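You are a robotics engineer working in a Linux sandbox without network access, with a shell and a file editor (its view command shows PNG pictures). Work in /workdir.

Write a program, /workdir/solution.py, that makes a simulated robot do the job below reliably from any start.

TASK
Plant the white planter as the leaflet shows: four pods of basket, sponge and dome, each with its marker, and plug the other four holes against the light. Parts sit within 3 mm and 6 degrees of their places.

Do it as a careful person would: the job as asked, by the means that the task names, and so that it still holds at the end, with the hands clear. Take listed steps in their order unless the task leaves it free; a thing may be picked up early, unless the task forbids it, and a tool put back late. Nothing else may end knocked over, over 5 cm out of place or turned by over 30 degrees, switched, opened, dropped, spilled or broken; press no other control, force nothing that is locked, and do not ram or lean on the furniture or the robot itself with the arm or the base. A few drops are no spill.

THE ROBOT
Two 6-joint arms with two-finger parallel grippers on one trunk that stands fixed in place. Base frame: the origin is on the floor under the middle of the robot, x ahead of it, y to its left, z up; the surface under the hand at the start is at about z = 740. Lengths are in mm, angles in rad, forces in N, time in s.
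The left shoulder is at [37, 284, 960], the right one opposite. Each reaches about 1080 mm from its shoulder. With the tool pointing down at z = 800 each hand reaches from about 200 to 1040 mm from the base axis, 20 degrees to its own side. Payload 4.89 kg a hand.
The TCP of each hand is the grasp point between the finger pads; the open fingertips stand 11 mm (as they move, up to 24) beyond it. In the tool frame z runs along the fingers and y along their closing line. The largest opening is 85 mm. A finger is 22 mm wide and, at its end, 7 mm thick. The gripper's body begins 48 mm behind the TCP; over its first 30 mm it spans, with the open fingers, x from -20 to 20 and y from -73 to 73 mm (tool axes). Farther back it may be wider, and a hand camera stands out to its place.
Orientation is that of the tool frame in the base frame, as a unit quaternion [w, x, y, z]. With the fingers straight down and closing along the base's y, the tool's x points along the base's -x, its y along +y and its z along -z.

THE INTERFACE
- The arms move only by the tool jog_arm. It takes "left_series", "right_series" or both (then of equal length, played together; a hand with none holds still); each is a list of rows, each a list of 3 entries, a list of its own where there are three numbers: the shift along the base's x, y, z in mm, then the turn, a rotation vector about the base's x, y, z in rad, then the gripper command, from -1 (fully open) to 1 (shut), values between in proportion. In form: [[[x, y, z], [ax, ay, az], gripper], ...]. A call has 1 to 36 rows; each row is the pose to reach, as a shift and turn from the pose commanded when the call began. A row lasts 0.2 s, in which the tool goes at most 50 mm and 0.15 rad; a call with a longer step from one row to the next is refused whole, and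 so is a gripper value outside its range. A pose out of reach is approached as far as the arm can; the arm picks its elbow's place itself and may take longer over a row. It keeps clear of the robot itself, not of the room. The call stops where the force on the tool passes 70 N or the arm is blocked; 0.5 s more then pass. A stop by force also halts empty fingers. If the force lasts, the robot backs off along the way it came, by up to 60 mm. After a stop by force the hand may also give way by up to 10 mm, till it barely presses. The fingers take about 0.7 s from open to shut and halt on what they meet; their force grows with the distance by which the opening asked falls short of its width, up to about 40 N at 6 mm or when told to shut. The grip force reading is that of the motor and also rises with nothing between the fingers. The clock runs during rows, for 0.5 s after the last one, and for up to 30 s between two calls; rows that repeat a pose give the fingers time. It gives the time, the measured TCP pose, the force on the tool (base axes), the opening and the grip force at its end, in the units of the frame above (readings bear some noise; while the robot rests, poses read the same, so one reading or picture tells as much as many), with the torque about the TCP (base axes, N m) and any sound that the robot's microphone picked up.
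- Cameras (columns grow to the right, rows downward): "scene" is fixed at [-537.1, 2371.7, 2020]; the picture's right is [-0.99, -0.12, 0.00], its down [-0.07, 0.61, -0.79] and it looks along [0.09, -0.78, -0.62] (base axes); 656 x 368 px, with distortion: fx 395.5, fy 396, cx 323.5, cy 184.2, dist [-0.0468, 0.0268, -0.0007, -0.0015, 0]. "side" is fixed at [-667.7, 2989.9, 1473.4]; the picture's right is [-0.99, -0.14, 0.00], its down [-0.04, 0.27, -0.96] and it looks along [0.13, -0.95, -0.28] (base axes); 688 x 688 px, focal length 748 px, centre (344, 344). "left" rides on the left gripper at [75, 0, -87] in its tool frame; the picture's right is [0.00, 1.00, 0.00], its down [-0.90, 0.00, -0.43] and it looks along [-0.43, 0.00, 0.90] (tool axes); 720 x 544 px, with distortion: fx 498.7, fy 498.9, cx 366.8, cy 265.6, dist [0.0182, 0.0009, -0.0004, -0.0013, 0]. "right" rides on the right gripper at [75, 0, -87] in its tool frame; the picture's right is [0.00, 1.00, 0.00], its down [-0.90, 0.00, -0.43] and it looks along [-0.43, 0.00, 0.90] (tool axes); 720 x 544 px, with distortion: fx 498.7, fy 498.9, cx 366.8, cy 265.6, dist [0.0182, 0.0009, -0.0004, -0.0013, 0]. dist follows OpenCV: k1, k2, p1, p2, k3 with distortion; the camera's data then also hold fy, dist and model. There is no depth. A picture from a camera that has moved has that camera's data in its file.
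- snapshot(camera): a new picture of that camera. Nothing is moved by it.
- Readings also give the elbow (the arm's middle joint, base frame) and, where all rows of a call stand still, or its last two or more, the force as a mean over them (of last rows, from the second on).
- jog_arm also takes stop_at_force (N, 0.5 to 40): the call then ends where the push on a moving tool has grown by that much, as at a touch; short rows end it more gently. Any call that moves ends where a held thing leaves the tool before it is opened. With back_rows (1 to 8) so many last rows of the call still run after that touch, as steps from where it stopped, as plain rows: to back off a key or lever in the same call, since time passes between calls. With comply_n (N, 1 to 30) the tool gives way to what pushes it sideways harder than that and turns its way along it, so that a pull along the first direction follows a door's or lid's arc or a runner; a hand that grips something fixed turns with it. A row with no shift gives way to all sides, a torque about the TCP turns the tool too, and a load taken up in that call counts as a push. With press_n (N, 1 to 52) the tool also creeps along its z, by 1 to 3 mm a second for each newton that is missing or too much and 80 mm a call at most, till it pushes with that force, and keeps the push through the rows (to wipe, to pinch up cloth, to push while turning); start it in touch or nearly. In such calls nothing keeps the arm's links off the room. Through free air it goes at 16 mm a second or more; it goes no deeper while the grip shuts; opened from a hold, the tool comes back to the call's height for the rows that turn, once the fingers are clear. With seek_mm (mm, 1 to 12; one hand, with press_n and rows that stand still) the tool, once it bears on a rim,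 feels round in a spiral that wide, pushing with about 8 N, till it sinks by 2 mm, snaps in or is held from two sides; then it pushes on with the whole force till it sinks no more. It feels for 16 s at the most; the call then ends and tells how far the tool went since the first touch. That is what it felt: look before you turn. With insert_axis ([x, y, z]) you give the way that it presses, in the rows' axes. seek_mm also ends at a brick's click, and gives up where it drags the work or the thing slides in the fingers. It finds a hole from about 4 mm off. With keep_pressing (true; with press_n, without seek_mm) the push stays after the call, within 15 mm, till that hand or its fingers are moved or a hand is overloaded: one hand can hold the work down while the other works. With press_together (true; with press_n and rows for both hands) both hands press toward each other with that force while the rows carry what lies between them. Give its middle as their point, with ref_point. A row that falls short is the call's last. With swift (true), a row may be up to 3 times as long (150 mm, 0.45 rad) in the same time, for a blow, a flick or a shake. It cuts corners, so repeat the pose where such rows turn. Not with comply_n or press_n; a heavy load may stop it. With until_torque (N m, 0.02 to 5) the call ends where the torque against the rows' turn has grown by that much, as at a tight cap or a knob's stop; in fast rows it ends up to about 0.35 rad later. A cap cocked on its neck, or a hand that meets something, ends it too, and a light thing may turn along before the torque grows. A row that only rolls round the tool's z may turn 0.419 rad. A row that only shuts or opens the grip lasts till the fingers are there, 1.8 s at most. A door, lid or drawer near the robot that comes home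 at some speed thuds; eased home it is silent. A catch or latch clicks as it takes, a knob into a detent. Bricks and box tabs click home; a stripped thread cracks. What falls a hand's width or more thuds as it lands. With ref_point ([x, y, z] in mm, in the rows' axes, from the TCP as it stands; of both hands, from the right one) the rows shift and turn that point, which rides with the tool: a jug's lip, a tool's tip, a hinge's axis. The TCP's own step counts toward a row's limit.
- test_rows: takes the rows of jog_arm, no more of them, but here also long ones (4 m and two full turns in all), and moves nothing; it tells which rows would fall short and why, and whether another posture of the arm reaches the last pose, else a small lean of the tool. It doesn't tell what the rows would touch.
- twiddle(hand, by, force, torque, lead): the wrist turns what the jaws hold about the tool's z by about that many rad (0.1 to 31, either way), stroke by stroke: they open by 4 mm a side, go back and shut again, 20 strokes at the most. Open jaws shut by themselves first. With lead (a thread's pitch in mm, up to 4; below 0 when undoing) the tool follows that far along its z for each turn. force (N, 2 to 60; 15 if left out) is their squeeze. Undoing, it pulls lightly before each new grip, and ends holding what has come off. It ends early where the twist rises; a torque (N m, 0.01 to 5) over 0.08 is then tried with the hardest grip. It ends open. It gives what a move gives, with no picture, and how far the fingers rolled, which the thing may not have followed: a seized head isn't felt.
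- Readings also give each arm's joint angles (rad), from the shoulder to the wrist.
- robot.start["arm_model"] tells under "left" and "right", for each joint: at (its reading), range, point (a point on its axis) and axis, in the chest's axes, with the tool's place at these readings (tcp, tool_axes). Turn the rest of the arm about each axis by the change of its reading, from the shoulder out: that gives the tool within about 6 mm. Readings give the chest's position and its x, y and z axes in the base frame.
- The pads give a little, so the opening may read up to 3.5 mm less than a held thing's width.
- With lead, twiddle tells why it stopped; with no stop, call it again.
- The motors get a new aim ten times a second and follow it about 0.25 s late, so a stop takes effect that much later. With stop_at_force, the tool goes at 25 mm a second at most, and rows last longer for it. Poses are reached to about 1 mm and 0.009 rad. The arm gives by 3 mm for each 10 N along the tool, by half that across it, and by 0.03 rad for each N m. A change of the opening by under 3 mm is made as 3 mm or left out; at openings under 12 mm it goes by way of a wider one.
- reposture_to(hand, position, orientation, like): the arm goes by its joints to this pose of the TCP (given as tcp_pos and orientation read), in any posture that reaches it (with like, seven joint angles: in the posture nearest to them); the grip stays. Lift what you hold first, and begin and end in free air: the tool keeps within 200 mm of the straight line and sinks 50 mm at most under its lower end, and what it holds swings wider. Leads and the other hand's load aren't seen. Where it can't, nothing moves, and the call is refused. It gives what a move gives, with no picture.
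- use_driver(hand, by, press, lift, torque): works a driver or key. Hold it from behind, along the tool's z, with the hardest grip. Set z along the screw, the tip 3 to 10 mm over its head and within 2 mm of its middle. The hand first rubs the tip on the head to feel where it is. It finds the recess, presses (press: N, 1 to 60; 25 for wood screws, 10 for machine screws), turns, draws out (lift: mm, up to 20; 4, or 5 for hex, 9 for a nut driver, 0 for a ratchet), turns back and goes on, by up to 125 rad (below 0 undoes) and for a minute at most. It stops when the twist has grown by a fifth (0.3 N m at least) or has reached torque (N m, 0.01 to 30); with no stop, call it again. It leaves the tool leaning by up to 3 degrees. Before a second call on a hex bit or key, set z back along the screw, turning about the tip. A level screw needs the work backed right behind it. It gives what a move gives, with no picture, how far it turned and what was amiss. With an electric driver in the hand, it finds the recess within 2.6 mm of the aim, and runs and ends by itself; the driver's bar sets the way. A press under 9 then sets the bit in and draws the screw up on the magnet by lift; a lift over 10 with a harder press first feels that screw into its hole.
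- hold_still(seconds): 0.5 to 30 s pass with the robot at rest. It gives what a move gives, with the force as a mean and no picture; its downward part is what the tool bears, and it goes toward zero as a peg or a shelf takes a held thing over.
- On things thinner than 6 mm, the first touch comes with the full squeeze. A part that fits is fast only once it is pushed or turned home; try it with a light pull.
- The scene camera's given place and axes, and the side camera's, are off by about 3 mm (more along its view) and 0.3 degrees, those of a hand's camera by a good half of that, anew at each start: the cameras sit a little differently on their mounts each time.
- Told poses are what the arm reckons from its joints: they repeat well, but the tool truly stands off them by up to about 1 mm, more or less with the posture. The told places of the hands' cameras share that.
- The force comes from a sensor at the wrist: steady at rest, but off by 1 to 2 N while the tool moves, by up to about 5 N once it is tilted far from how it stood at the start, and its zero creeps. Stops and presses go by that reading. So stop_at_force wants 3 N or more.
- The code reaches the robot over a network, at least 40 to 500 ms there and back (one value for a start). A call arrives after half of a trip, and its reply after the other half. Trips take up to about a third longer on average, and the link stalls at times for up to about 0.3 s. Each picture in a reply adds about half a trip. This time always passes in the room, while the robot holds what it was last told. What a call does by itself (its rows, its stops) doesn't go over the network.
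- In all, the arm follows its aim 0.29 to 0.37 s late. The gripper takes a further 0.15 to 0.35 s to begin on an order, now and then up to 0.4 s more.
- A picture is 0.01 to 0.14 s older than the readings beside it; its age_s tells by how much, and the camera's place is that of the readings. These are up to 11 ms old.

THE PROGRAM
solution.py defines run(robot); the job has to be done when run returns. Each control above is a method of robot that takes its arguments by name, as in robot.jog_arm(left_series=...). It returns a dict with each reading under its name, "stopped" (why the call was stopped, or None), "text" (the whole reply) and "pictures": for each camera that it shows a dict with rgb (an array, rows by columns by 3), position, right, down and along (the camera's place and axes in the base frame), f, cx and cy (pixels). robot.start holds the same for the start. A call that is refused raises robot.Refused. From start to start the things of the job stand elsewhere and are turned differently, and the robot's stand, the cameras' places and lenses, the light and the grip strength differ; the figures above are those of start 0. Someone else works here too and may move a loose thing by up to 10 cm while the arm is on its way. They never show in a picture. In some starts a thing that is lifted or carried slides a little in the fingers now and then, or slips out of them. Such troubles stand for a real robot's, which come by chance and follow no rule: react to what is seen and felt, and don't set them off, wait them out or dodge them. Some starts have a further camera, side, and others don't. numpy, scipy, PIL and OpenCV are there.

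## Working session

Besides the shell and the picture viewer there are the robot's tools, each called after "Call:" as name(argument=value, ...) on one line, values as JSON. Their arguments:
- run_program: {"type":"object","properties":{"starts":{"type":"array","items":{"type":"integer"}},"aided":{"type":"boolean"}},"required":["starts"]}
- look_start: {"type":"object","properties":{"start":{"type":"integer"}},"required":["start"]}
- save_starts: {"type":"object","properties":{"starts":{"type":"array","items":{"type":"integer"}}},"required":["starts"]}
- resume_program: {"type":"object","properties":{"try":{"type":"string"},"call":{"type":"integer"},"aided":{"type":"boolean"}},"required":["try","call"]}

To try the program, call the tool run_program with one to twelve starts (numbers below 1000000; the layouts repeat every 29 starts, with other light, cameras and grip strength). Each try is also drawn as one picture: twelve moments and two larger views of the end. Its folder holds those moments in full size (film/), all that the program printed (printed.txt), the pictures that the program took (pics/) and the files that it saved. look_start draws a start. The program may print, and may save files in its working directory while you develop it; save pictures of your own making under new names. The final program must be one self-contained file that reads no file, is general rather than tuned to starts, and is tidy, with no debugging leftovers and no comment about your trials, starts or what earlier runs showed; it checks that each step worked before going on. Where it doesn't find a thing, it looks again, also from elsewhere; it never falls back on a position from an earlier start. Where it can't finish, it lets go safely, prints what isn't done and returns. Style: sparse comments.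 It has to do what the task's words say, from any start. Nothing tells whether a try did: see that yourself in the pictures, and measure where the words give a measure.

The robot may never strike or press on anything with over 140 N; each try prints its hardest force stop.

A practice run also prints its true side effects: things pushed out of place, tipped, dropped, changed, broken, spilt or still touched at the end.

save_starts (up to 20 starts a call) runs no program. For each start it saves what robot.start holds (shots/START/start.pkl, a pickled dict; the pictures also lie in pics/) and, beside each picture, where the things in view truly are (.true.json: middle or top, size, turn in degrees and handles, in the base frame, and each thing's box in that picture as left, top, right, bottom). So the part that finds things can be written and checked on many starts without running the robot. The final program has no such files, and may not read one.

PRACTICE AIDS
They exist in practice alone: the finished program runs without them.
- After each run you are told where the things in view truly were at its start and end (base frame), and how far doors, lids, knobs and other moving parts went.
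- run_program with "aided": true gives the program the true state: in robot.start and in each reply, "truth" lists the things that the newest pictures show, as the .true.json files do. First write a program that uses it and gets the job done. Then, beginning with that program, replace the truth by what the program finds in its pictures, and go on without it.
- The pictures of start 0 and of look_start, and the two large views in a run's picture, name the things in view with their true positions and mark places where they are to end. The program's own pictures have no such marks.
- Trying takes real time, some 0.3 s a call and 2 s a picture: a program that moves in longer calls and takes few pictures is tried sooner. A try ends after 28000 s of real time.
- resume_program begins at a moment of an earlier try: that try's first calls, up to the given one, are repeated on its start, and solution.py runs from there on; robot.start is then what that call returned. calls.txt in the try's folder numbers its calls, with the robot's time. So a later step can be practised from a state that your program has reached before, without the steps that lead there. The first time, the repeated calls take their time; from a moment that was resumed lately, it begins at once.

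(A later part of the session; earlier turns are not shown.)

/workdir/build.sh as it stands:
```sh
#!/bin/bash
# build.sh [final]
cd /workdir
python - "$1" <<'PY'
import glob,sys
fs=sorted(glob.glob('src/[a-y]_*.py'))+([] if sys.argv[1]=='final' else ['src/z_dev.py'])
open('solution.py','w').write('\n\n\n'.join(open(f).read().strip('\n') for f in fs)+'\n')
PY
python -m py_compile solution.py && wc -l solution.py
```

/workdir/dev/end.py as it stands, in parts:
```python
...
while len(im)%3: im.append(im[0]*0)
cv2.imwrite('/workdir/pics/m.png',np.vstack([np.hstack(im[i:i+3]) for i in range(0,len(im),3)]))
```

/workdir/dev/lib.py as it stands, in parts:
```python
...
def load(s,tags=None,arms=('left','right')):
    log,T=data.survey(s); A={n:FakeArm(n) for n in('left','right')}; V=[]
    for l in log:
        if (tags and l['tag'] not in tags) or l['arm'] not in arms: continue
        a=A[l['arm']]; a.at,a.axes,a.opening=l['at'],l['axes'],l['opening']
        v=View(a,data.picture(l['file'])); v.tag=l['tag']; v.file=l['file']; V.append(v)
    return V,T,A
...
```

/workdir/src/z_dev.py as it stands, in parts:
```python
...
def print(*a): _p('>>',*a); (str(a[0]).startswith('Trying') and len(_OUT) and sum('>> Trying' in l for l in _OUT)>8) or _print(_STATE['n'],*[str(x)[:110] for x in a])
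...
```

```bash
cd /workdir && sed -n 1900,2037p solution.py; head -3 runs/055_start363/calls.txt | cut -c1-200
```

```text
    def bring(self, kind):
        room, sites = self.room, self.open_sites(kind)
        part = min(room.loose_of(kind), key=self.awkwardness)
        tries, self.spot = self.tries_on(part), part.p
        self.attempts.append((kind, part.p))
        self.use_nearer(part.p if tries < 2 or tries % 2 or abs(part.p[1]) > 280 else 2 * room.deck_middle() - part.p)
        part = self.examine(part)
        site = room.site_of(part, sites)
        if site is None:
            fewest = min(self.misses.count((kind.name, site)) for site in sites)
            sites = [site for site in sites if self.misses.count((kind.name, site)) <= fewest + tries // 2]
            plan = plan_grasp(room, self.arm, part, sites, tries)
            if plan is None:
                return self.drag(part)
            self.take(part, plan)
            if plan.site is None or not self.insert(plan.grip, sites):
                self.lay_down()
        else:
            room.loose.remove(part)
            room.set.add((kind.name, site))
        self.spot = None

    def fill(self, kind):
        room, troubled, searches = self.room, False, 0
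        for _ in range(2 * len(self.open_sites(kind)) + 10):
            try:
                if troubled:
                    troubled = False
                    self.recover(kind)
                if not self.open_sites(kind):
                    break
                if room.loose_of(kind):
                    self.bring(kind)
                elif searches < 2:
                    self.search(kind, room.deck_middle() if self.spot is None else self.spot, np.inf)
                    searches += kind in room.missing()
            except Setback as setback:
                print("Trying again:", setback)
                troubled = True
        with contextlib.suppress(Setback):
            self.free_hand()

    def inspect(self, kinds):
        """Checks the parts that are set; those found out of place count as loose again. Tells whether there are any."""
        room, amiss = self.room, False
        views = [self.view(room.deck_middle(), 38, 340, azimuth=azimuth) for azimuth in (135, 225)]
        room.refit_planter(views, (4, 2.5, 2), doubt=1)
        for name, site in sorted(room.set):
            kind, seat = KINDS[name], room.seated(KINDS[name], site).p * [1, 1, 0] + DECK * Z
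            if kind not in kinds:
                continue
            self.unconfirmed.discard((name, site))
            if room.in_place(views, kind, site):
                continue
            others = [part for part in room.parts() if norm((part.p - seat)[:2]) > 5]
            if room.in_place(self.views(2, seat, 20 if kind is SPONGE else 42, 200, others), kind, site):
                continue
            room.set.remove((name, site))
            known = len(room.loose_of(kind))
            try:
                self.look_around(seat, 240)
            finally:
                if len(room.loose_of(kind)) == known:
                    room.set.add((name, site))
                    self.unconfirmed.add((name, site))
            amiss |= (name, site) not in room.set
        return amiss

    def sites(self, kind):
        """The places for this kind of part."""
        if kind.hue:
            return [self.colours[kind.name]]
        return [site for site in range(8) if (site in self.colours.values()) != (kind is PLUG)]

    def open_sites(self, kind):
        """Those of them that are still empty, and ready for it."""
        under = {SPONGE.name: BASKET, DOME.name: SPONGE}.get(kind.name)
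        return [site for site in self.sites(kind)
                if (kind.name, site) not in self.room.set and (not under or (under.name, site) in self.room.set)]

    def step(self, kinds, checked):
        """Sets these kinds of part, then looks the checked kinds over and mends what is amiss."""
        for kind in kinds:
            self.fill(kind)
        for _ in range(3):
            try:
                if not self.inspect(checked):
                    return
            except Setback as setback:
                print("Looking again:", setback)
            for kind in checked:
                self.fill(kind)

    def plant(self):
        for shift in (0, 110, 200):
            try:
                self.survey(shift)
                break
            except Setback as setback:
                print("Looking again:", setback)
                self.colours = {}
                self.park_blindly()
        if not self.colours:
            print("Not done: nothing is planted, as the planter was not made out")
            return
        for kind in (BASKET, SPONGE, DOME, PLUG):
            self.step([kind], [kind])
        on_top = [DOME, PLUG, *MARKERS]
        self.step(MARKERS, on_top)
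        if any(self.open_sites(kind) for kind in KINDS.values()):
            self.step(KINDS.values(), on_top)
        self.finish()

    def park_blindly(self):
        arm = self.arm
        arm.slide(max(arm.rest[2] - arm.p[2], 0) * Z, 30)
        arm.play(arm.way(arm.p, arm.R, arm.rest, upright_tool()))

    def finish(self):
        arm = self.arm
        if arm.held is not None:
            arm.slide((TABLE - arm.p[2]) * Z, 5, stop_at_force=4)
            self.let_go(arm.opening + 14)
        try:
            self.park()
        except Setback:
            self.park_blindly()
        for kind in KINDS.values():
            for site in self.sites(kind):
                if (kind.name, site) not in self.room.set:
                    print(f"Not done: the {kind.name} at hole {site + 1}")
                elif (kind.name, site) in self.unconfirmed:
                    print(f"Set but not confirmed: the {kind.name} at hole {site + 1}")


def run(robot):
    Job(robot).plant()
1 2.2 s jog_arm
2 2.4 s snapshot
3 4.3 s jog_arm
```

```bash
cd /workdir && D=runs/055_start363; ls $D/pics/*.png | wc -l; awk 'NR>=560 && NR<=680' $D/calls.txt | cut -c1-110 | awk '{printf "%s | ", $0; if (NR%4==0) print ""}' | head -40; python - <<'E'
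import glob,json
F=sorted(glob.glob('/workdir/runs/055_start363/pics/*.json'),key=lambda x:int(x.split('/')[-1].split('_')[0]))
F=[f for f in F if 'true' not in f]
for f in F[-52:]:
    j=json.load(open(f)); print(f.split('/')[-1][:-5],[round(v) for v in j['position']],end='; ')
E
```

```text
201
560 1313.4 s jog_arm | 561 1316.1 s jog_arm | 562 1316.3 s snapshot | 563 1322.4 s jog_arm | 
564 1325.6 s jog_arm | 565 1325.9 s snapshot | 566 1330.9 s jog_arm | 567 1331.2 s snapshot | 
568 1336.4 s jog_arm | 569 1339.3 s jog_arm | 570 1339.5 s snapshot | 571 1343.7 s jog_arm | 
572 1346.8 s jog_arm | 573 1347.0 s snapshot | 574 1348.9 s jog_arm | 575 1351.2 s jog_arm | 
576 1352.4 s jog_arm | 577 1354.1 s jog_arm | 578 1357.1 s jog_arm | 579 1364.4 s jog_arm | 
580 1364.6 s snapshot | 581 1366.8 s jog_arm | 582 1367.0 s snapshot | 583 1369.2 s jog_arm | 
584 1370.8 s jog_arm | 585 1388.3 s jog_arm | 586 1390.1 s jog_arm | 587 1393.4 s jog_arm | 
588 1393.6 s snapshot | 589 1397.4 s jog_arm | 590 1397.6 s snapshot | 591 1399.8 s jog_arm | 
592 1401.5 s jog_arm | 593 1418.9 s jog_arm | 594 1420.8 s jog_arm | 595 1424.0 s jog_arm | 
596 1424.3 s snapshot | 597 1426.8 s jog_arm | 598 1427.1 s snapshot | 599 1429.3 s jog_arm | 
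600 1432.4 s jog_arm | 601 1434.1 s jog_arm | 602 1435.9 s jog_arm | 603 1442.2 s jog_arm | 
604 1442.4 s snapshot | 605 1448.4 s jog_arm | 606 1448.6 s snapshot | 607 1452.4 s jog_arm | 
608 1452.7 s snapshot | 609 1455.5 s jog_arm | 610 1457.1 s jog_arm | 611 1458.8 s jog_arm | 
612 1461.0 s jog_arm | 613 1462.8 s jog_arm | 614 1465.9 s jog_arm | 615 1468.1 s jog_arm | 
616 1468.3 s snapshot | 617 1471.8 s jog_arm | 618 1472.1 s snapshot | 619 1474.3 s jog_arm | 
620 1475.6 s jog_arm | 621 1482.5 s jog_arm | 622 1484.1 s jog_arm | 623 1485.9 s jog_arm | 
624 1490.0 s jog_arm | 625 1490.3 s snapshot | 626 1495.4 s jog_arm | 627 1495.6 s snapshot | 
628 1499.2 s jog_arm | 629 1503.7 s jog_arm | 630 1507.6 s jog_arm | 631 1507.8 s snapshot | 
632 1509.6 s jog_arm | 633 1511.9 s jog_arm | 634 1513.5 s jog_arm | 635 1516.5 s jog_arm | 
636 1519.0 s jog_arm | 637 1519.2 s snapshot | 638 1523.7 s jog_arm | 639 1524.0 s snapshot | 
640 1531.3 s jog_arm | 641 1534.2 s jog_arm | 642 1535.8 s jog_arm | 643 1537.6 s jog_arm | 
644 1542.4 s jog_arm | 645 1542.6 s snapshot | 646 1546.5 s jog_arm | 647 1546.7 s snapshot | 
648 1551.0 s jog_arm | 649 1551.2 s snapshot | 650 1556.5 s jog_arm | 651 1556.8 s snapshot | 
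652 1561.1 s jog_arm | 653 1561.3 s snapshot | 654 1567.6 s jog_arm | 655 1567.9 s snapshot | 
656 1571.5 s jog_arm | 657 1576.0 s jog_arm | 658 1578.4 s jog_arm | 659 1578.7 s snapshot | 
660 1580.5 s jog_arm | 661 1582.8 s jog_arm | 662 1584.6 s jog_arm | 663 1587.6 s jog_arm | 
664 1591.9 s jog_arm | 665 1592.1 s snapshot | 666 1596.5 s jog_arm | 667 1596.7 s snapshot | 
668 1598.9 s jog_arm | 669 1602.6 s jog_arm | 670 1604.2 s jog_arm | 671 1606.1 s jog_arm | 
672 1611.5 s jog_arm | 673 1611.7 s snapshot | 674 1617.6 s jog_arm | 675 1617.9 s snapshot | 
676 1620.6 s jog_arm | 677 1624.0 s jog_arm | 678 1625.7 s jog_arm | 679 1628.0 s jog_arm | 
680 1629.8 s jog_arm | 573_right [602, -162, 944]; 575_right [483, -234, 887]; 577_right [641, -326, 887]; 580_right [601, -162, 944]; 583_right [482, -125, 831]; 590_right [483, -137, 887]; 592_right [592, -326, 887]; 595_right [602, -162, 944]; 599_left [483, -233, 886]; 601_left [474, -67, 929]; 603_left [610, -157, 942]; 606_left [480, -123, 831]; 613_left [481, -135, 887]; 615_left [595, -287, 916]; 618_left [610, -156, 943]; 621_right [482, -233, 886]; 623_right [639, -325, 887]; 627_right [601, -161, 944]; 630_right [482, -124, 831]; 637_right [584, -52, 1027]; 639_right [664, -66, 1020]; 645_right [625, 15, 1025]; 647_right [677, -57, 1015]; 654_right [634, 24, 1021]; 656_right [666, -71, 1009]; 662_right [523, 77, 990]; 664_right [560, -137, 989]; 666_right [616, -39, 1046]; 674_right [516, 4, 1043]; 676_right [596, -81, 1036]; 683_right [635, -338, 936]; 686_right [793, -247, 936]; 690_right [769, -460, 971]; 696_right [695, -372, 983]; 698_right [622, -175, 1036]; 704_right [597, 94, 1258]; 706_right [597, -52, 1257]; 708_right [413, -319, 915]; 710_right [475, -148, 914]; 712_right [524, -252, 971]; 714_right [663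, -172, 901]; 719_right [580, -268, 926]; 725_right [450, -342, 885]; 727_right [527, -140, 937]; 733_right [546, -11, 990]; 735_right [582, -225, 990]; 743_right [699, -250, 983]; 745_right [619, -168, 1037]; 751_right [525, 159, 1101]; 754_right [525, -109, 1102]; 756_right [618, -62, 982]; 758_right [619, 110, 981]; 
```

```bash
cd /workdir && cat > dev/pick.py <<'E'
# pick.py DIR cols scale n1,n2,... -> pics/m.png
import sys,glob,cv2,numpy as np
d,cols,s=sys.argv[1],int(sys.argv[2]),float(sys.argv[3])
im=[]
for n in sys.argv[4].split(','):
    f=glob.glob('/workdir/runs/%s/pics/%s_*.png'%(d,n.zfill(3)))[0]
    a=cv2.imread(f).astype(np.float32); a=(255*np.clip(a/np.percentile(a,99.5),0,1)**0.75).astype(np.uint8)
    a=cv2.resize(a,None,fx=s,fy=s,interpolation=cv2.INTER_AREA); cv2.putText(a,n,(3,16),0,.6,(0,255,0),2); im.append(a)
while len(im)%cols: im.append(im[0]*0)
cv2.imwrite('/workdir/pics/m.png',np.vstack([np.hstack(im[i:i+cols]) for i in range(0,len(im),cols)]))
E
python dev/pick.py 055_start363 4 0.55 575,577,580,583,590,599,606,613,621,630,637,645,654,656,662,683
```

```text
(no output)
```

View /workdir/pics/m.png

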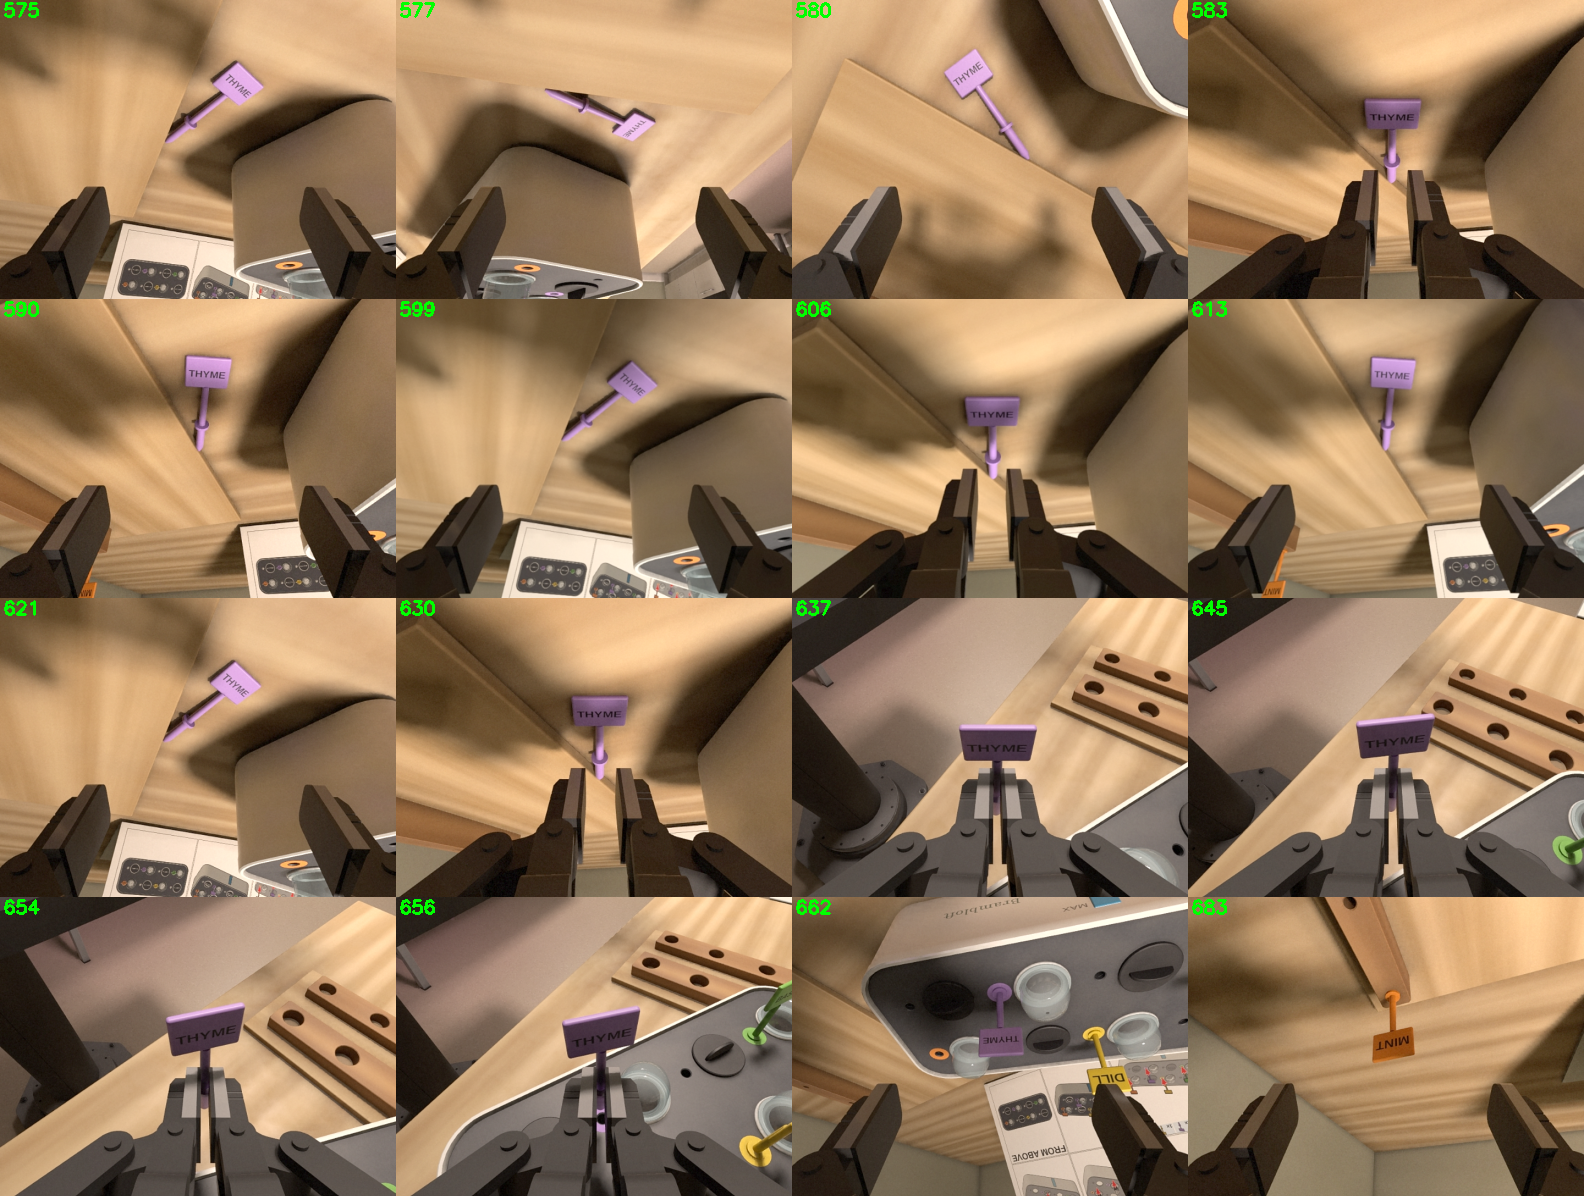

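```bash
cd /workdir && cp solution.py solution_final_v1.py && cp -r src src_bak8 && ./build.sh && cat src/z_dev.py | head -120 && sed -n 1273,1566p solution.py
```

```text
2129 solution.py
# ======== DEV HOOKS (not in the final program)
import pickle as _pk, time as _tm, traceback as _tb, sys as _sys
_LOG=[]; _T0=_tm.time(); _STATE={'n':0,'truth':None,'t':0,'job':None}; _STATES={}; _OUT=[]
def _plain(q): return q and (q.kind.name,q.p.copy(),q.R.copy(),q.cut)
def _state():
    j=_STATE['job']; r=j and j.room
    if not r: return None
    fr=_sys._getframe(2); names=[]
    while fr: names.append(fr.f_code.co_name); fr=fr.f_back
    return dict(planter=r.planter.copy(),table=r.table,leaflet=r.leaflet,boards={k:v[1].copy() for k,v in r.boards.items()},set=set(r.set),loose=[_plain(q) for q in r.loose],colours=dict(j.colours),stack=names,
        arms={a.name:(a.mount_error.copy(),a.wood,_plain(a.held),a.asked) for a in(j.left,j.right)})
class _Rec:
    def __init__(s,r): s.r=r; s.start=r.start; s.Refused=r.Refused; _LOG.append(('start',None,s.slim(r.start)))
    def slim(s,o):
        o=dict(o); o['pictures']={k:{a:b for a,b in v.items() if a!='rgb'} for k,v in (o.get('pictures') or {}).items()}; return o
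    def __getattr__(s,n):
        f=getattr(s.r,n)
        def g(**k):
            o=f(**k); _STATE['n']+=1; _STATE['t']=o.get('time',_STATE['t']); _LOG.append((n,k,s.slim(o)))
            if n=='snapshot': _STATES[_STATE['n']]=_state()
            if o.get('truth'): _STATE['truth']=o['truth']
            if o.get('stopped'): _p('   stopped:',o['stopped'][:70])
            if 'heard' in o['text']: _p('   heard:',o['text'].partition('heard:')[2].partition('\n')[0])
            return o
        return g
def _p(*a): _OUT.append('[%d %.0f] '%(_STATE['n'],_STATE['t'])+' '.join(map(str,a)))
_print=print
def print(*a): _p('>>',*a); (str(a[0]).startswith('Trying') and len(_OUT) and sum('>> Trying' in l for l in _OUT)>8) or _print(_STATE['n'],*[str(x)[:110] for x in a])
def _d(q): return '%s %s t%.0f az%.0f m%.2f%s'%(q.kind.name[:6],q.p.round(1).tolist(),q.tilt,np.degrees(np.arctan2(q.axis[1],q.axis[0])),q.misfit,' sunk' if q.cut>-99 else '')
def _true(q):
    T=_STATE['truth']
    if not T: return None
    T=T['things'] if isinstance(T,dict) else T
    c=[t for t in T if q.kind.name.split()[0] in t['name'] and 'board' not in t['name'] and norm(q.p-t['centre'])<45]
    return min(c,key=lambda t:norm(q.p-t['centre'])) if c else None
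def _tr(q):
    t=_true(q); return ' | true d%s t%d y%d'%((q.p-t['centre']).round(1).tolist(),t['tilt'],t['yaw']) if t else ''
def _wrap(o,n,after):
    f=getattr(o,n,None) if not isinstance(o,dict) else o.get(n)
    if f is None: return
    def g(*a,**k):
        t=_tm.time(); r=f(*a,**k)
        try: after(r,_tm.time()-t,*a,**k)
        except Exception: _p(_tb.format_exc())
        return r
    if isinstance(o,dict): o[n]=g
    else: setattr(o,n,g)
_G=globals()
_wrap(Arm,'read',lambda r,t,a,reply:setattr(a,'force',np.array(reply[a.name+'_force'],float)))
_wrap(_G,'edge_share',lambda r,t,*a,**k:_STATE.update(share=round(float(r),2)))
_wrap(_G,'peat_tint',lambda r,t,*a,**k:_STATE.update(tint=np.round(r,2)))
_wrap(Job,'__init__',lambda r,t,j,*a:_STATE.update(job=j))
_wrap(Job,'examine',lambda r,t,*a,**k:_p('examine',_d(r),_tr(r)))
def _loose(j): return ' '.join('%s(%d,%d t%d m%.2f)'%(q.kind.name[:4],q.p[0],q.p[1],q.tilt,q.misfit) for q in j.room.loose[::-1])
_wrap(Job,'scan',lambda r,t,j,*a:_p('scan',j.arm.name,j.room.boards[j.arm.sign][1].round(),_loose(j)))
_wrap(Job,'look_around',lambda r,t,j,spot,*a,**k:_p('look_around',j.arm.name,np.round(spot),'%.0fs'%t,_loose(j)))
_wrap(Job,'calibrate',lambda r,t,j:_p('calibrate',j.room.planter.round(1),j.arm.mount_error[:3].round(1),j.colours.values()))
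_wrap(_G,'plan_grasp',lambda r,t,room,arm,part,*a:_p('plan',r and 'c%.1f w%s open%d tool tilt %.0f lean %.0f twist %.0f site %s'%(r.cost,r.grip.width,r.opening,angle(r.R[:,2],-Z),angle(r.R[:,2],-part.axis),arm.posture(r.p,r.R).twist,r.site),'%.1fs'%t))
_wrap(Job,'take',lambda r,t,j,part,plan:_p('took ask%.1f w%.1f f%.1f'%(j.arm.asked,j.arm.opening,j.arm.squeeze),j.arm.held.p.round(1)))
def _inh(arm,view):
    q=arm.carried(*view.tool); t=_true(q)
    return '| true-prior(tool) %s t%d/%.0f'%(((t['centre']-q.p)@view.tool[1]).round(1).tolist(),t['tilt'],q.tilt) if t else ''
_wrap(Job,'measure_held',lambda r,t,j,view,*a:_p('held',(r.p-j.arm.held.p).round(1),'rot%.1f'%(angle(r.axis,j.arm.held.axis)),_inh(j.arm,view)))
_wrap(_G,'fit_planter',lambda r,t,views,pose,*a,**k:k.get('doubt') and _p('deck',(r[0]-pose).round(2),r[1]))
_wrap(Room,'in_place',lambda r,t,room,views,kind,site:_p('in_place',kind.name,site,r,_STATE.get('tint' if kind is SPONGE else 'share'),_tr(room.seated(kind,site))))
_wrap(Room,'fit_rims',lambda r,t,room,rims,g,patches=(),others=():patches or _p('  rims',_d(r),'%.0fs'%t,_tr(r)))
_wrap(Job,'search',lambda r,t,j,kind,start,reach:_p('searched',kind.name,np.round(start),reach,'lacking',j.room.lacking(kind)))
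class _Abort(BaseException): pass
_LIMIT={'calls':1700,'streak':7}
def _watch():
    tail=[l for l in _OUT if '>> Trying' in l or '] release' in l and 'sunk' not in l and _seat(l)][-_LIMIT['streak']:]
    if _STATE['n']>_LIMIT['calls'] or len(tail)==_LIMIT['streak'] and all('>> Trying' in l for l in tail): raise _Abort
def _seat(l): return float(l.split(']')[1].split(',')[-1])>800
_wrap(Job,'look_around',lambda *a,**k:_watch())
_wrap(_G,'plan_grasp',lambda *a,**k:_watch())
_f=Job.let_go
def _lg(j,opening):
    arm=j.arm
    if arm.held is not None: _p('release',_d(arm.carried(arm.at,arm.axes)),'F',arm.force.round(1).tolist(),'w%.1f'%arm.opening)
    _f(j,opening)
Job.let_go=_lg
_run=run
def run(robot):
    try: _run(_Rec(robot))
    except _Abort: _print('ABORT')
    except Exception: _print(_tb.format_exc()[-700:]); _p(_tb.format_exc())
    finally:
        _p('end real %.0fs cpu %.0fs'%(_tm.time()-_T0,_tm.process_time()))
        if type(robot).__name__!='Replay':
            _pk.dump(_LOG,open('log.pkl','wb')); _pk.dump(_STATES,open('states.pkl','wb')); open('dev.txt','w').write('\n'.join(_OUT)+'\n')
# ---------------------------------------------------------------- ways, viewpoints and grasps

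JOINT_RADII = [66, 66, 72, 60, 78]
MAX_TOOL_TILT = 63.0


def hand_spheres(opening):
    """The gripper and its camera as spheres (x, y, z, radius) in the tool's frame."""
    inner, tip, link = opening / 2, finger_reach(opening), min(73, opening / 2 + 45)
    widths = (-11, -5.5, 0, 5.5, 11)
    half = [(x, y, tip - back, 0) for x in widths for y in (inner, inner + 7) for back in (0, 7, 16, 26, 36)]
    half += [(x, inner + 14.5, tip - back, 0) for x in widths for back in (7, 18, 30)]
    half += [(0, inner + 13, tip - 44, 15), (0, inner + 20, tip - 58, 19), (0, link - 19, -58, 24), (0, 22, -68, 24)]
    middle = [(0, 0, -104, 44), (0, 0, -140, 44), (0, 0, -180, 50), (52, 0, -97, 34), (76, 0, -95, 34)]
    middle += [(36 * x, 36 * y, -95, 19) for x, y, _ in circle(12)]
    return np.vstack([half, np.multiply(half, [1, -1, 1, 1]), middle])


def clearance(room, arm, poses, opening, parts, held=None):
    """For each pose, the least distance of the arm, and of what it holds, from everything else."""
    hand = hand_spheres(opening)
    if held is not None:
        hand = np.vstack([hand, np.pad(held.points()[::2], ((0, 0), (0, 1)))])
    points = np.array([np.vstack([p + hand[:, :3] @ R.T, arm.posture(p, R).joints]) for p, R in poses])
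    off = points - arm.rest * [1, -1, 1]
    other_arm = corner_distance(np.hypot(off[..., 0], off[..., 1]) - 95, -25 - off[..., 2])
    return (np.minimum(room.distance(points, parts), other_arm) - np.r_[hand[:, 3], JOINT_RADII]).min(axis=1)


def route(room, arm, p, R):
    """Poses that lead there, straight or over the top of things; None if there is no such way."""
    parts, start, goal = room.parts(), (arm.p, arm.R), (p, R)
    step = 45 if arm.held is None else 32

    def gaps(poses):
        return clearance(room, arm, poses, arm.opening, parts, arm.held)

    def fine(a, b, need):
        poses = arm.way(*a, *b, step=18)
        places = np.array([q for q, _ in poses])
        return all(arm.reaches(*pose) for pose in poses[1:]) and (gaps(poses) >= need(places)).all()

    def tapered(places):
        return np.minimum(24, np.minimum(first + 0.2 * np.linalg.norm(places - arm.p, axis=1),
                                         last + 0.2 * np.linalg.norm(places - p, axis=1)) - 2)

    first, last = gaps([start, goal])
    if fine(start, goal, tapered):
        return arm.way(*start, *goal, step)
    for margin, back, height in itertools.product((20, 9), (0, 70, 150), (830, 870, 910, 950, 1000, 1060, 1130)):
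        up, over = (((q - back * unit((q - arm.base) * [1, 1, 0])) * [1, 1, 0] + max(q[2], height) * Z, axes)
                    for q, axes in (start, goal))
        if (min(gaps([up, over])) >= margin + 2 and fine(start, up, lambda q: min(first, 10) - 3)
                and fine(over, goal, lambda q: min(last, 10) - 3) and fine(up, over, lambda q: margin)):
            legs = [arm.way(*a, *b, size) for a, b, size in ((start, up, 30), (up, over, step), (over, goal, 28))
                    if norm(a[0] - b[0]) + 100 * norm(a[1] - b[1]) > 0.5]
            return [pose for leg in legs for pose in leg + leg[-1:]][:-1]
    return None


def sight_gap(room, eye, target, parts):
    """How far the line of sight through the target, down to the table, keeps from what would hide or back it."""
    level = DECK if target[2] > DECK - 30 and room.level(target) == DECK else TABLE
    end = eye + (target - eye) * (eye[2] - level) / max(eye[2] - target[2], 1)
    line = np.linspace(eye, end, 40)
    gap = np.minimum(room.leaflet_distance(line), parts_distance(line, parts, 70)).min()
    if level == TABLE:
        gap = min(gap, room.planter_distance(line).min(), room.edge_distance(end))
    return gap


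def viewpoints(room, arm, target, tilt, distance, azimuth=None, earlier=(), parts=None):
    """Tool poses for a look at the target, the best first: as near the wishes as may be, unlike earlier views."""
    now, options = arm.posture(arm.p, arm.R).twist, []
    for turned, lean, scale in itertools.product(range(0, 360, 20), (1, 0.7, 0.4, 0), (1, 1.3, 1.7)):
        toward = leaning(turned, tilt * lean)
        p, R = arm.viewpoint(target, toward, distance * scale, turned - 180, above=7)
        if arm.reaches(p, R):
            twist = arm.posture(p, R).twist
            cost = 3 * (1 - lean) + 2.5 * (scale - 1) + abs(twist - now) / 200 + (twist / 130) ** 2
            cost += sum(max(0, 1.3 * tilt - angle(toward, view.at - target)) / (0.3 * tilt) for view in earlier)
            if azimuth is not None:
                cost += angle(heading(turned), heading(azimuth)) / 15
            if parts is not None:
                cost += np.clip(28 - sight_gap(room, target + toward * distance * scale, target, parts), 0, 45) / 9
            options.append((cost, p, R))
    for _, p, R in sorted(options, key=lambda option: option[0]):
        if clearance(room, arm, [(p, R)], arm.opening, room.parts())[0] > 26:
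            yield p, R


# piece: the one that is gripped, or None for the part's two ends; height: where on the axis; depth: how far the
# fingertips should reach past that; ask: the opening to close to; flat: whether it is taken by its faces;
# fits: whether it can be set in its place so; cost: how much less sure a hold it is.
# The thin dome cracks in a firm grip, so the fingers are set a little under its width and pushed down over it.
Grip = namedtuple("Grip", "piece height width depth ask flat fits cost")
GRIPS = {"basket": [Grip(1, 22.75, 41.5, 9, 36, False, True, 0), Grip(1, 22.8, 41.5, 0.5, 36, False, True, 14),
                    Grip(0, -14, 23, 8, 19, False, False, 1), Grip(None, 0, 48, 8, 43, False, False, 4)],
         "sponge": [Grip(0, 14, 23.5, 9, 20, False, True, 0), Grip(0, -10, 19, 8, 15.5, False, False, 1),
                    Grip(None, 0, 38, 6, 33, False, False, 3)],
         "dome": [Grip(2, 1.5, 32.4, 7, None, False, True, 0), Grip(1, -9, 38.5, 7, 40.5, False, False, 1)],
         "plug": [Grip(2, 6, 3, 4.9, 0, True, True, 0), Grip(1, -2.5, 39.5, 6, 35, False, False, 1),
                  Grip(0, -7.5, 27, 2.8, 23, False, False, 1)],
         "marker": [Grip(3, 34, 3, 9, 0, True, True, 0), Grip(2, 8, 5, 4, 0, False, True, 2),
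                    Grip(0, -29, 6.5, 6.5, 0, False, False, 7)]}
MAX_DROP = {"basket": 17, "sponge": 30, "dome": 2, "plug": 2, "marker": 16}
Plan = namedtuple("Plan", "cost grip p R opening site")
Placing = namedtuple("Placing", "cost site p R")


def family(kind):
    return kind.name.split()[-1]


@functools.cache
def grasps(name):
    """The tool poses, in the part's frame, at which the pads meet nothing but the gripped piece."""
    pieces, found = pieces_of(KINDS[name], -99), []
    for grip in GRIPS[family(KINDS[name])]:
        tip, by_ends = finger_reach(grip.width), grip.piece is None
        rest = np.vstack([np.zeros((0, 3))] + [piece for i, piece in enumerate(pieces) if grip.piece not in (i, None)])
        leans = (-90, 90) if by_ends else range(-180, 180, 10)
        for azimuth, lean in itertools.product((0, 180) if grip.flat else range(0, 360, 15), leans):
            R = tool_axes(-leaning(azimuth, lean), lean * Z if by_ends else heading(azimuth + 90))
            for aside, share in itertools.product((0, -5, 5, -8, 8), (1, 0.7, 0.45)):
                p = grip.height * Z - R @ [aside, 0, tip - share * grip.depth]
                x, y, z = ((rest - p) @ R).T
                if not ((abs(y) > grip.width / 2 - 0.5) & (abs(x) < 13) & (z < tip + 2) | (z < -44)).any():
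                    found.append((grip.cost + 2 * (1 - share) + (aside / 7) ** 2, grip, lean, p, R))
    return found


def in_hand(part, p, R):
    """The part in the frame of a tool at this pose."""
    return Part(part.kind, (part.p - p) @ R, R.T @ part.R)


def release_opening(grip):
    return max(grip.width + 9, 16)


def plan_placing(room, arm, held, grip, sites, parts):
    """The best tool pose for letting the held part go in one of the sites, or None."""
    kind, options = held.kind, []
    hand = hand_spheres(release_opening(grip))
    lowest = ((hand[:, :3] - held.p) @ held.axis - hand[:, 3]).min()
    least = max(0, RIM + 1 - (kind.seat + lowest))
    drops = np.arange(least, MAX_DROP[family(kind)] + 0.1, 5 if kind.hue and not grip.flat else 99)
    if angle(held.axis, -Z) > MAX_TOOL_TILT:
        return None
    for site, yaw, drop in itertools.product(sites, (0, 180) if grip.flat else range(0, 360, 15), drops):
        seated = room.seated(kind, site)
        R = turn(Z, yaw) @ seated.R @ held.R.T
        p = seated.p + drop * Z - R @ held.p
        if arm.reaches(p, R) and arm.reaches(p + 70 * Z, R):
            cost = drop / (8 if kind.hue else 25) + (arm.posture(p, R).twist / 110) ** 2
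            cost += 3 * (bool(kind.hue) and grip.flat and yaw == 180) + (R[:, 2] @ unit(arm.base - p) + 0.5) * 0.6
            options.append(Placing(cost, site, p, R))
    for option in sorted(options, key=lambda option: option.cost):
        p, R = option.p, option.R
        gaps = clearance(room, arm, [(p, R), (p + 30 * Z, R), (p - 45 * R[:, 2], R)], release_opening(grip), parts)
        if gaps[0] > 0.5 and min(gaps[1:]) > 9:
            return option
    return None


def plan_grasp(room, arm, part, sites, tries):
    """The best way to take the part so that it can be set in a site or, failing that, laid down better."""
    parts, placings, best, options = room.parts(but=part), {}, None, []
    whim = np.random.default_rng(tries).normal(size=3) * min(tries, 3) / 2
    if not part.kind.plate and part.tilt > 1:
        part = part.moved(part.p, pointing(part.axis, Z))
    for cost, grip, lean, p, R in grasps(part.kind.name):
        p, R = part.p + part.R @ p, part.R @ R
        tilt = np.degrees(np.arccos(np.clip(-R[2, 2], -1, 1)))
        if tilt < (23 if grip.ask is None else MAX_TOOL_TILT - 8):
            direct = grip.fits and abs(lean) < MAX_TOOL_TILT
            cost += (tilt / (20 if grip.ask is None else 45)) ** 2 + 3 * R[2, 1] ** 2
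            cost += (lean / 45) ** 2 if direct else 9 + abs(lean) / 30 + 4 * (part.kind is PLUG and abs(lean) > 130)
            options.append((cost + 0.25 * (1 + R[0, 0]) + whim @ (R[:, 0] + R[:, 2]), grip, lean, p, R, direct))
    for cost, grip, lean, p, R, direct in sorted(options, key=lambda option: option[0]):
        if best and cost > best.cost - 0.2:
            break
        back = p - 40 * R[:, 2]
        if not (arm.reaches(p, R) and arm.reaches(back, R) and arm.reaches(p + 55 * Z, R)):
            continue
        cost += 0.3 * (arm.posture(p, R).twist / 110) ** 2
        site = None
        if direct:
            held = in_hand(part, p, R)
            key = (grip.height, lean, round(held.p[0]), round(held.p[2]), grip.flat and held.R[0, 0] > 0)
            if key not in placings:
                placings[key] = plan_placing(room, arm, held, grip, sites, parts)
            cost, site = (cost + placings[key].cost, placings[key].site) if placings[key] else (cost + 9, None)
        openings = [(0, max(grip.width + 15, 24)), (0.8, max(grip.width + 9, 14))]
        for extra, opening in [(0, grip.width)] if grip.ask is None else openings:
            if best and cost + extra > best.cost:
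                break
            lower = finger_reach(grip.width) - finger_reach(opening)
            gaps = clearance(room, arm, [(p + (lower - d) * R[:, 2], R) for d in (0, 8, 20, 40)], opening, parts)
            total = cost + extra + max(0, 5 - gaps.min()) ** 2 / 5
            if gaps.min() > 0.2 and gaps[-1] > 5 and (best is None or total < best.cost):
                touch = 1.5 * (grip.depth <= 4 and gaps[0] < 2)
                best = Plan(total, grip, p - touch * Z, R, opening, site)
    return best


def plan_drag(room, arm, part):
    """The pose at which the shut fingers bear on a part that is hemmed in, and the shift that frees it; or None."""
    parts, points, presses, shifts = room.parts(but=part), part.points(), [], []
    spot = part.p + (32 * part.axis if part.kind.hue else 6 * Z)

    def free(p, R):
        poses = [(p, R), (p - 50 * R[:, 2], R)]
        return all(arm.reaches(*pose) for pose in poses) and (clearance(room, arm, poses, 0, parts) > [1, 6]).all()

    leans = [(0, 0), *itertools.product(range(0, 360, 30), (12, 24, 36))]
    for (azimuth, lean), yaw, aside in itertools.product(leans, (0, 90, 180, 270), (0, 6)):
        R = tool_axes(-leaning(azimuth, lean), heading(azimuth + yaw))
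        edge = [11 * np.sign(round(R[2, 0], 1)), 7 * np.sign(round(R[2, 1], 1)), -finger_reach(0)]
        p = spot + aside * heading(azimuth) + R @ edge
        if free(p, R):
            presses.append((lean / 10 + aside / 2 + abs(arm.posture(p, R).twist) / 100, p, R))
    least = min(room.space_around(points, parts), 3) - 1.5
    for azimuth in range(0, 360, 15):
        for length in range(10, 201, 10):
            shift = length * heading(azimuth)
            space = room.space_around(points + shift, parts)
            if space < least:
                break
            shifts += [(length / 10 - min(space, 45), shift)] * (length > 20)
    options = [(cost + extra, p, R, shift) for cost, p, R in presses for extra, shift in shifts]
    for _, p, R, shift in sorted(options, key=lambda option: option[0])[:3000]:
        if all(free(q, R) for q in np.linspace(p + shift, p, int(norm(shift) / 15) + 1)):
            return p, R, shift
    return None


def inspection_poses(room, arm, then, R):
    """Tool places, the best first, at which the camera sees the held part against bare wood."""
    parts, options = room.parts(), []
    for dx, dy, z in itertools.product(range(-160, 161, 40), range(-160, 161, 40), (TABLE + 105, TABLE + 165)):
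        p = np.array([arm.p[0] + dx, arm.p[1] + dy, z - (R @ arm.held.p)[2]])
        part = arm.carried(p, R)
        if arm.reaches(p, R) and room.level(part.p) < DECK:
            gap = sight_gap(room, p + R @ CAMERA_AT, part.p, parts)
            cost = (norm(p - arm.p) + norm(then - p)) / 150 + max(0, 55 - gap) / 14
            options.append((cost + max(0, 150 - room.edge_distance(part.p)) / 100, p))
    for _, p in sorted(options, key=lambda option: option[0]):
        if clearance(room, arm, [(p, R)], arm.opening, parts, arm.held)[0] > 24:
            yield p, R


def open_spots(room, arm, parts):
    """Level places on the table and the boards, as (cost, spot), the roomiest and handiest first."""
    near, wall, _ = room.table.min(axis=0)
    spots = grid(np.arange(near + 50, room.planter[0] + 300, 15), arm.sign * np.arange(-60, 560, 15), 0)
    x, y = spots[:, :2].T
    spots[:, 2] = room.level(spots)
    space = np.minimum(room.leaflet_distance(spots + 60 * Z), room.planter_distance(spots + 60 * Z)) / 1.5
    space = np.minimum(space, parts_distance(spots + 15 * Z, parts, 110))
    costs = np.linalg.norm(spots - arm.p, axis=1) / 300 + (110 - np.minimum(space, 110)) / 30
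    for excess in (near + 80 - x, x - room.planter[0] - 120, wall + 200 - y, 3 * (45 - space)):
        costs += np.maximum(excess, 0) / 15
    fit = (room.level(spots, 32) == room.level(spots, -32)) & (space > 28) & (spots[:, 2] <= BOARD) & (y > wall + 130)
    return [(costs[i], spots[i]) for i in np.argsort(costs) if fit[i]]


def resting_poses(room, arm, attempt):
    """Tool poses, the best first, for laying the held part in the open, upright or so that it is easier to take."""
    parts, kind = room.parts(), arm.held.kind
    spots = open_spots(room, arm, parts)[:200:2]
    options = []
    for pitch, yaw in itertools.product(np.arange(-60, 61, 4), range(-120, 121, 30)):
        R = turn(Z, yaw) @ turn(Y, pitch) @ upright_tool()
        part = arm.carried(np.zeros(3), R)
        if part.tilt < 3 and not kind.hue:
            cost = 0
        else:
            cost = 3 + {DOME.name: part.tilt / 20, PLUG.name: part.tilt / 7}.get(kind.name, abs(part.tilt - 82) / 8)
            cost += angle(part.axis * [1, 1, 0], heading(arm.sign * (95, 50, -70)[attempt % 3])) / 35
        hand = hand_spheres(arm.opening)
        lowest = min(part.points()[:, 2].min() - 0.8, (hand[:, :3] @ R[2] - hand[:, 3]).min() - 2.5)
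        if part.points()[:, 2].min() - lowest < 12:
            cost += (part.points()[:, 2].min() - lowest) / 5 + (yaw / 150) ** 2
            options += [(cost + extra, spot - [part.p[0], part.p[1], lowest], R) for extra, spot in spots]
    for _, p, R in sorted(options, key=lambda option: option[0]):
        if arm.reaches(p, R) and arm.reaches(p + 50 * Z, R):
            poses = [(p + shift, R) for shift in (0, 20 * Z, -25 * R[:, 2], -45 * R[:, 2])]
            gaps = clearance(room, arm, poses, arm.opening + 14, parts)
            if gaps[0] > 1 and min(gaps[1:]) > 12:
                yield p, R
```

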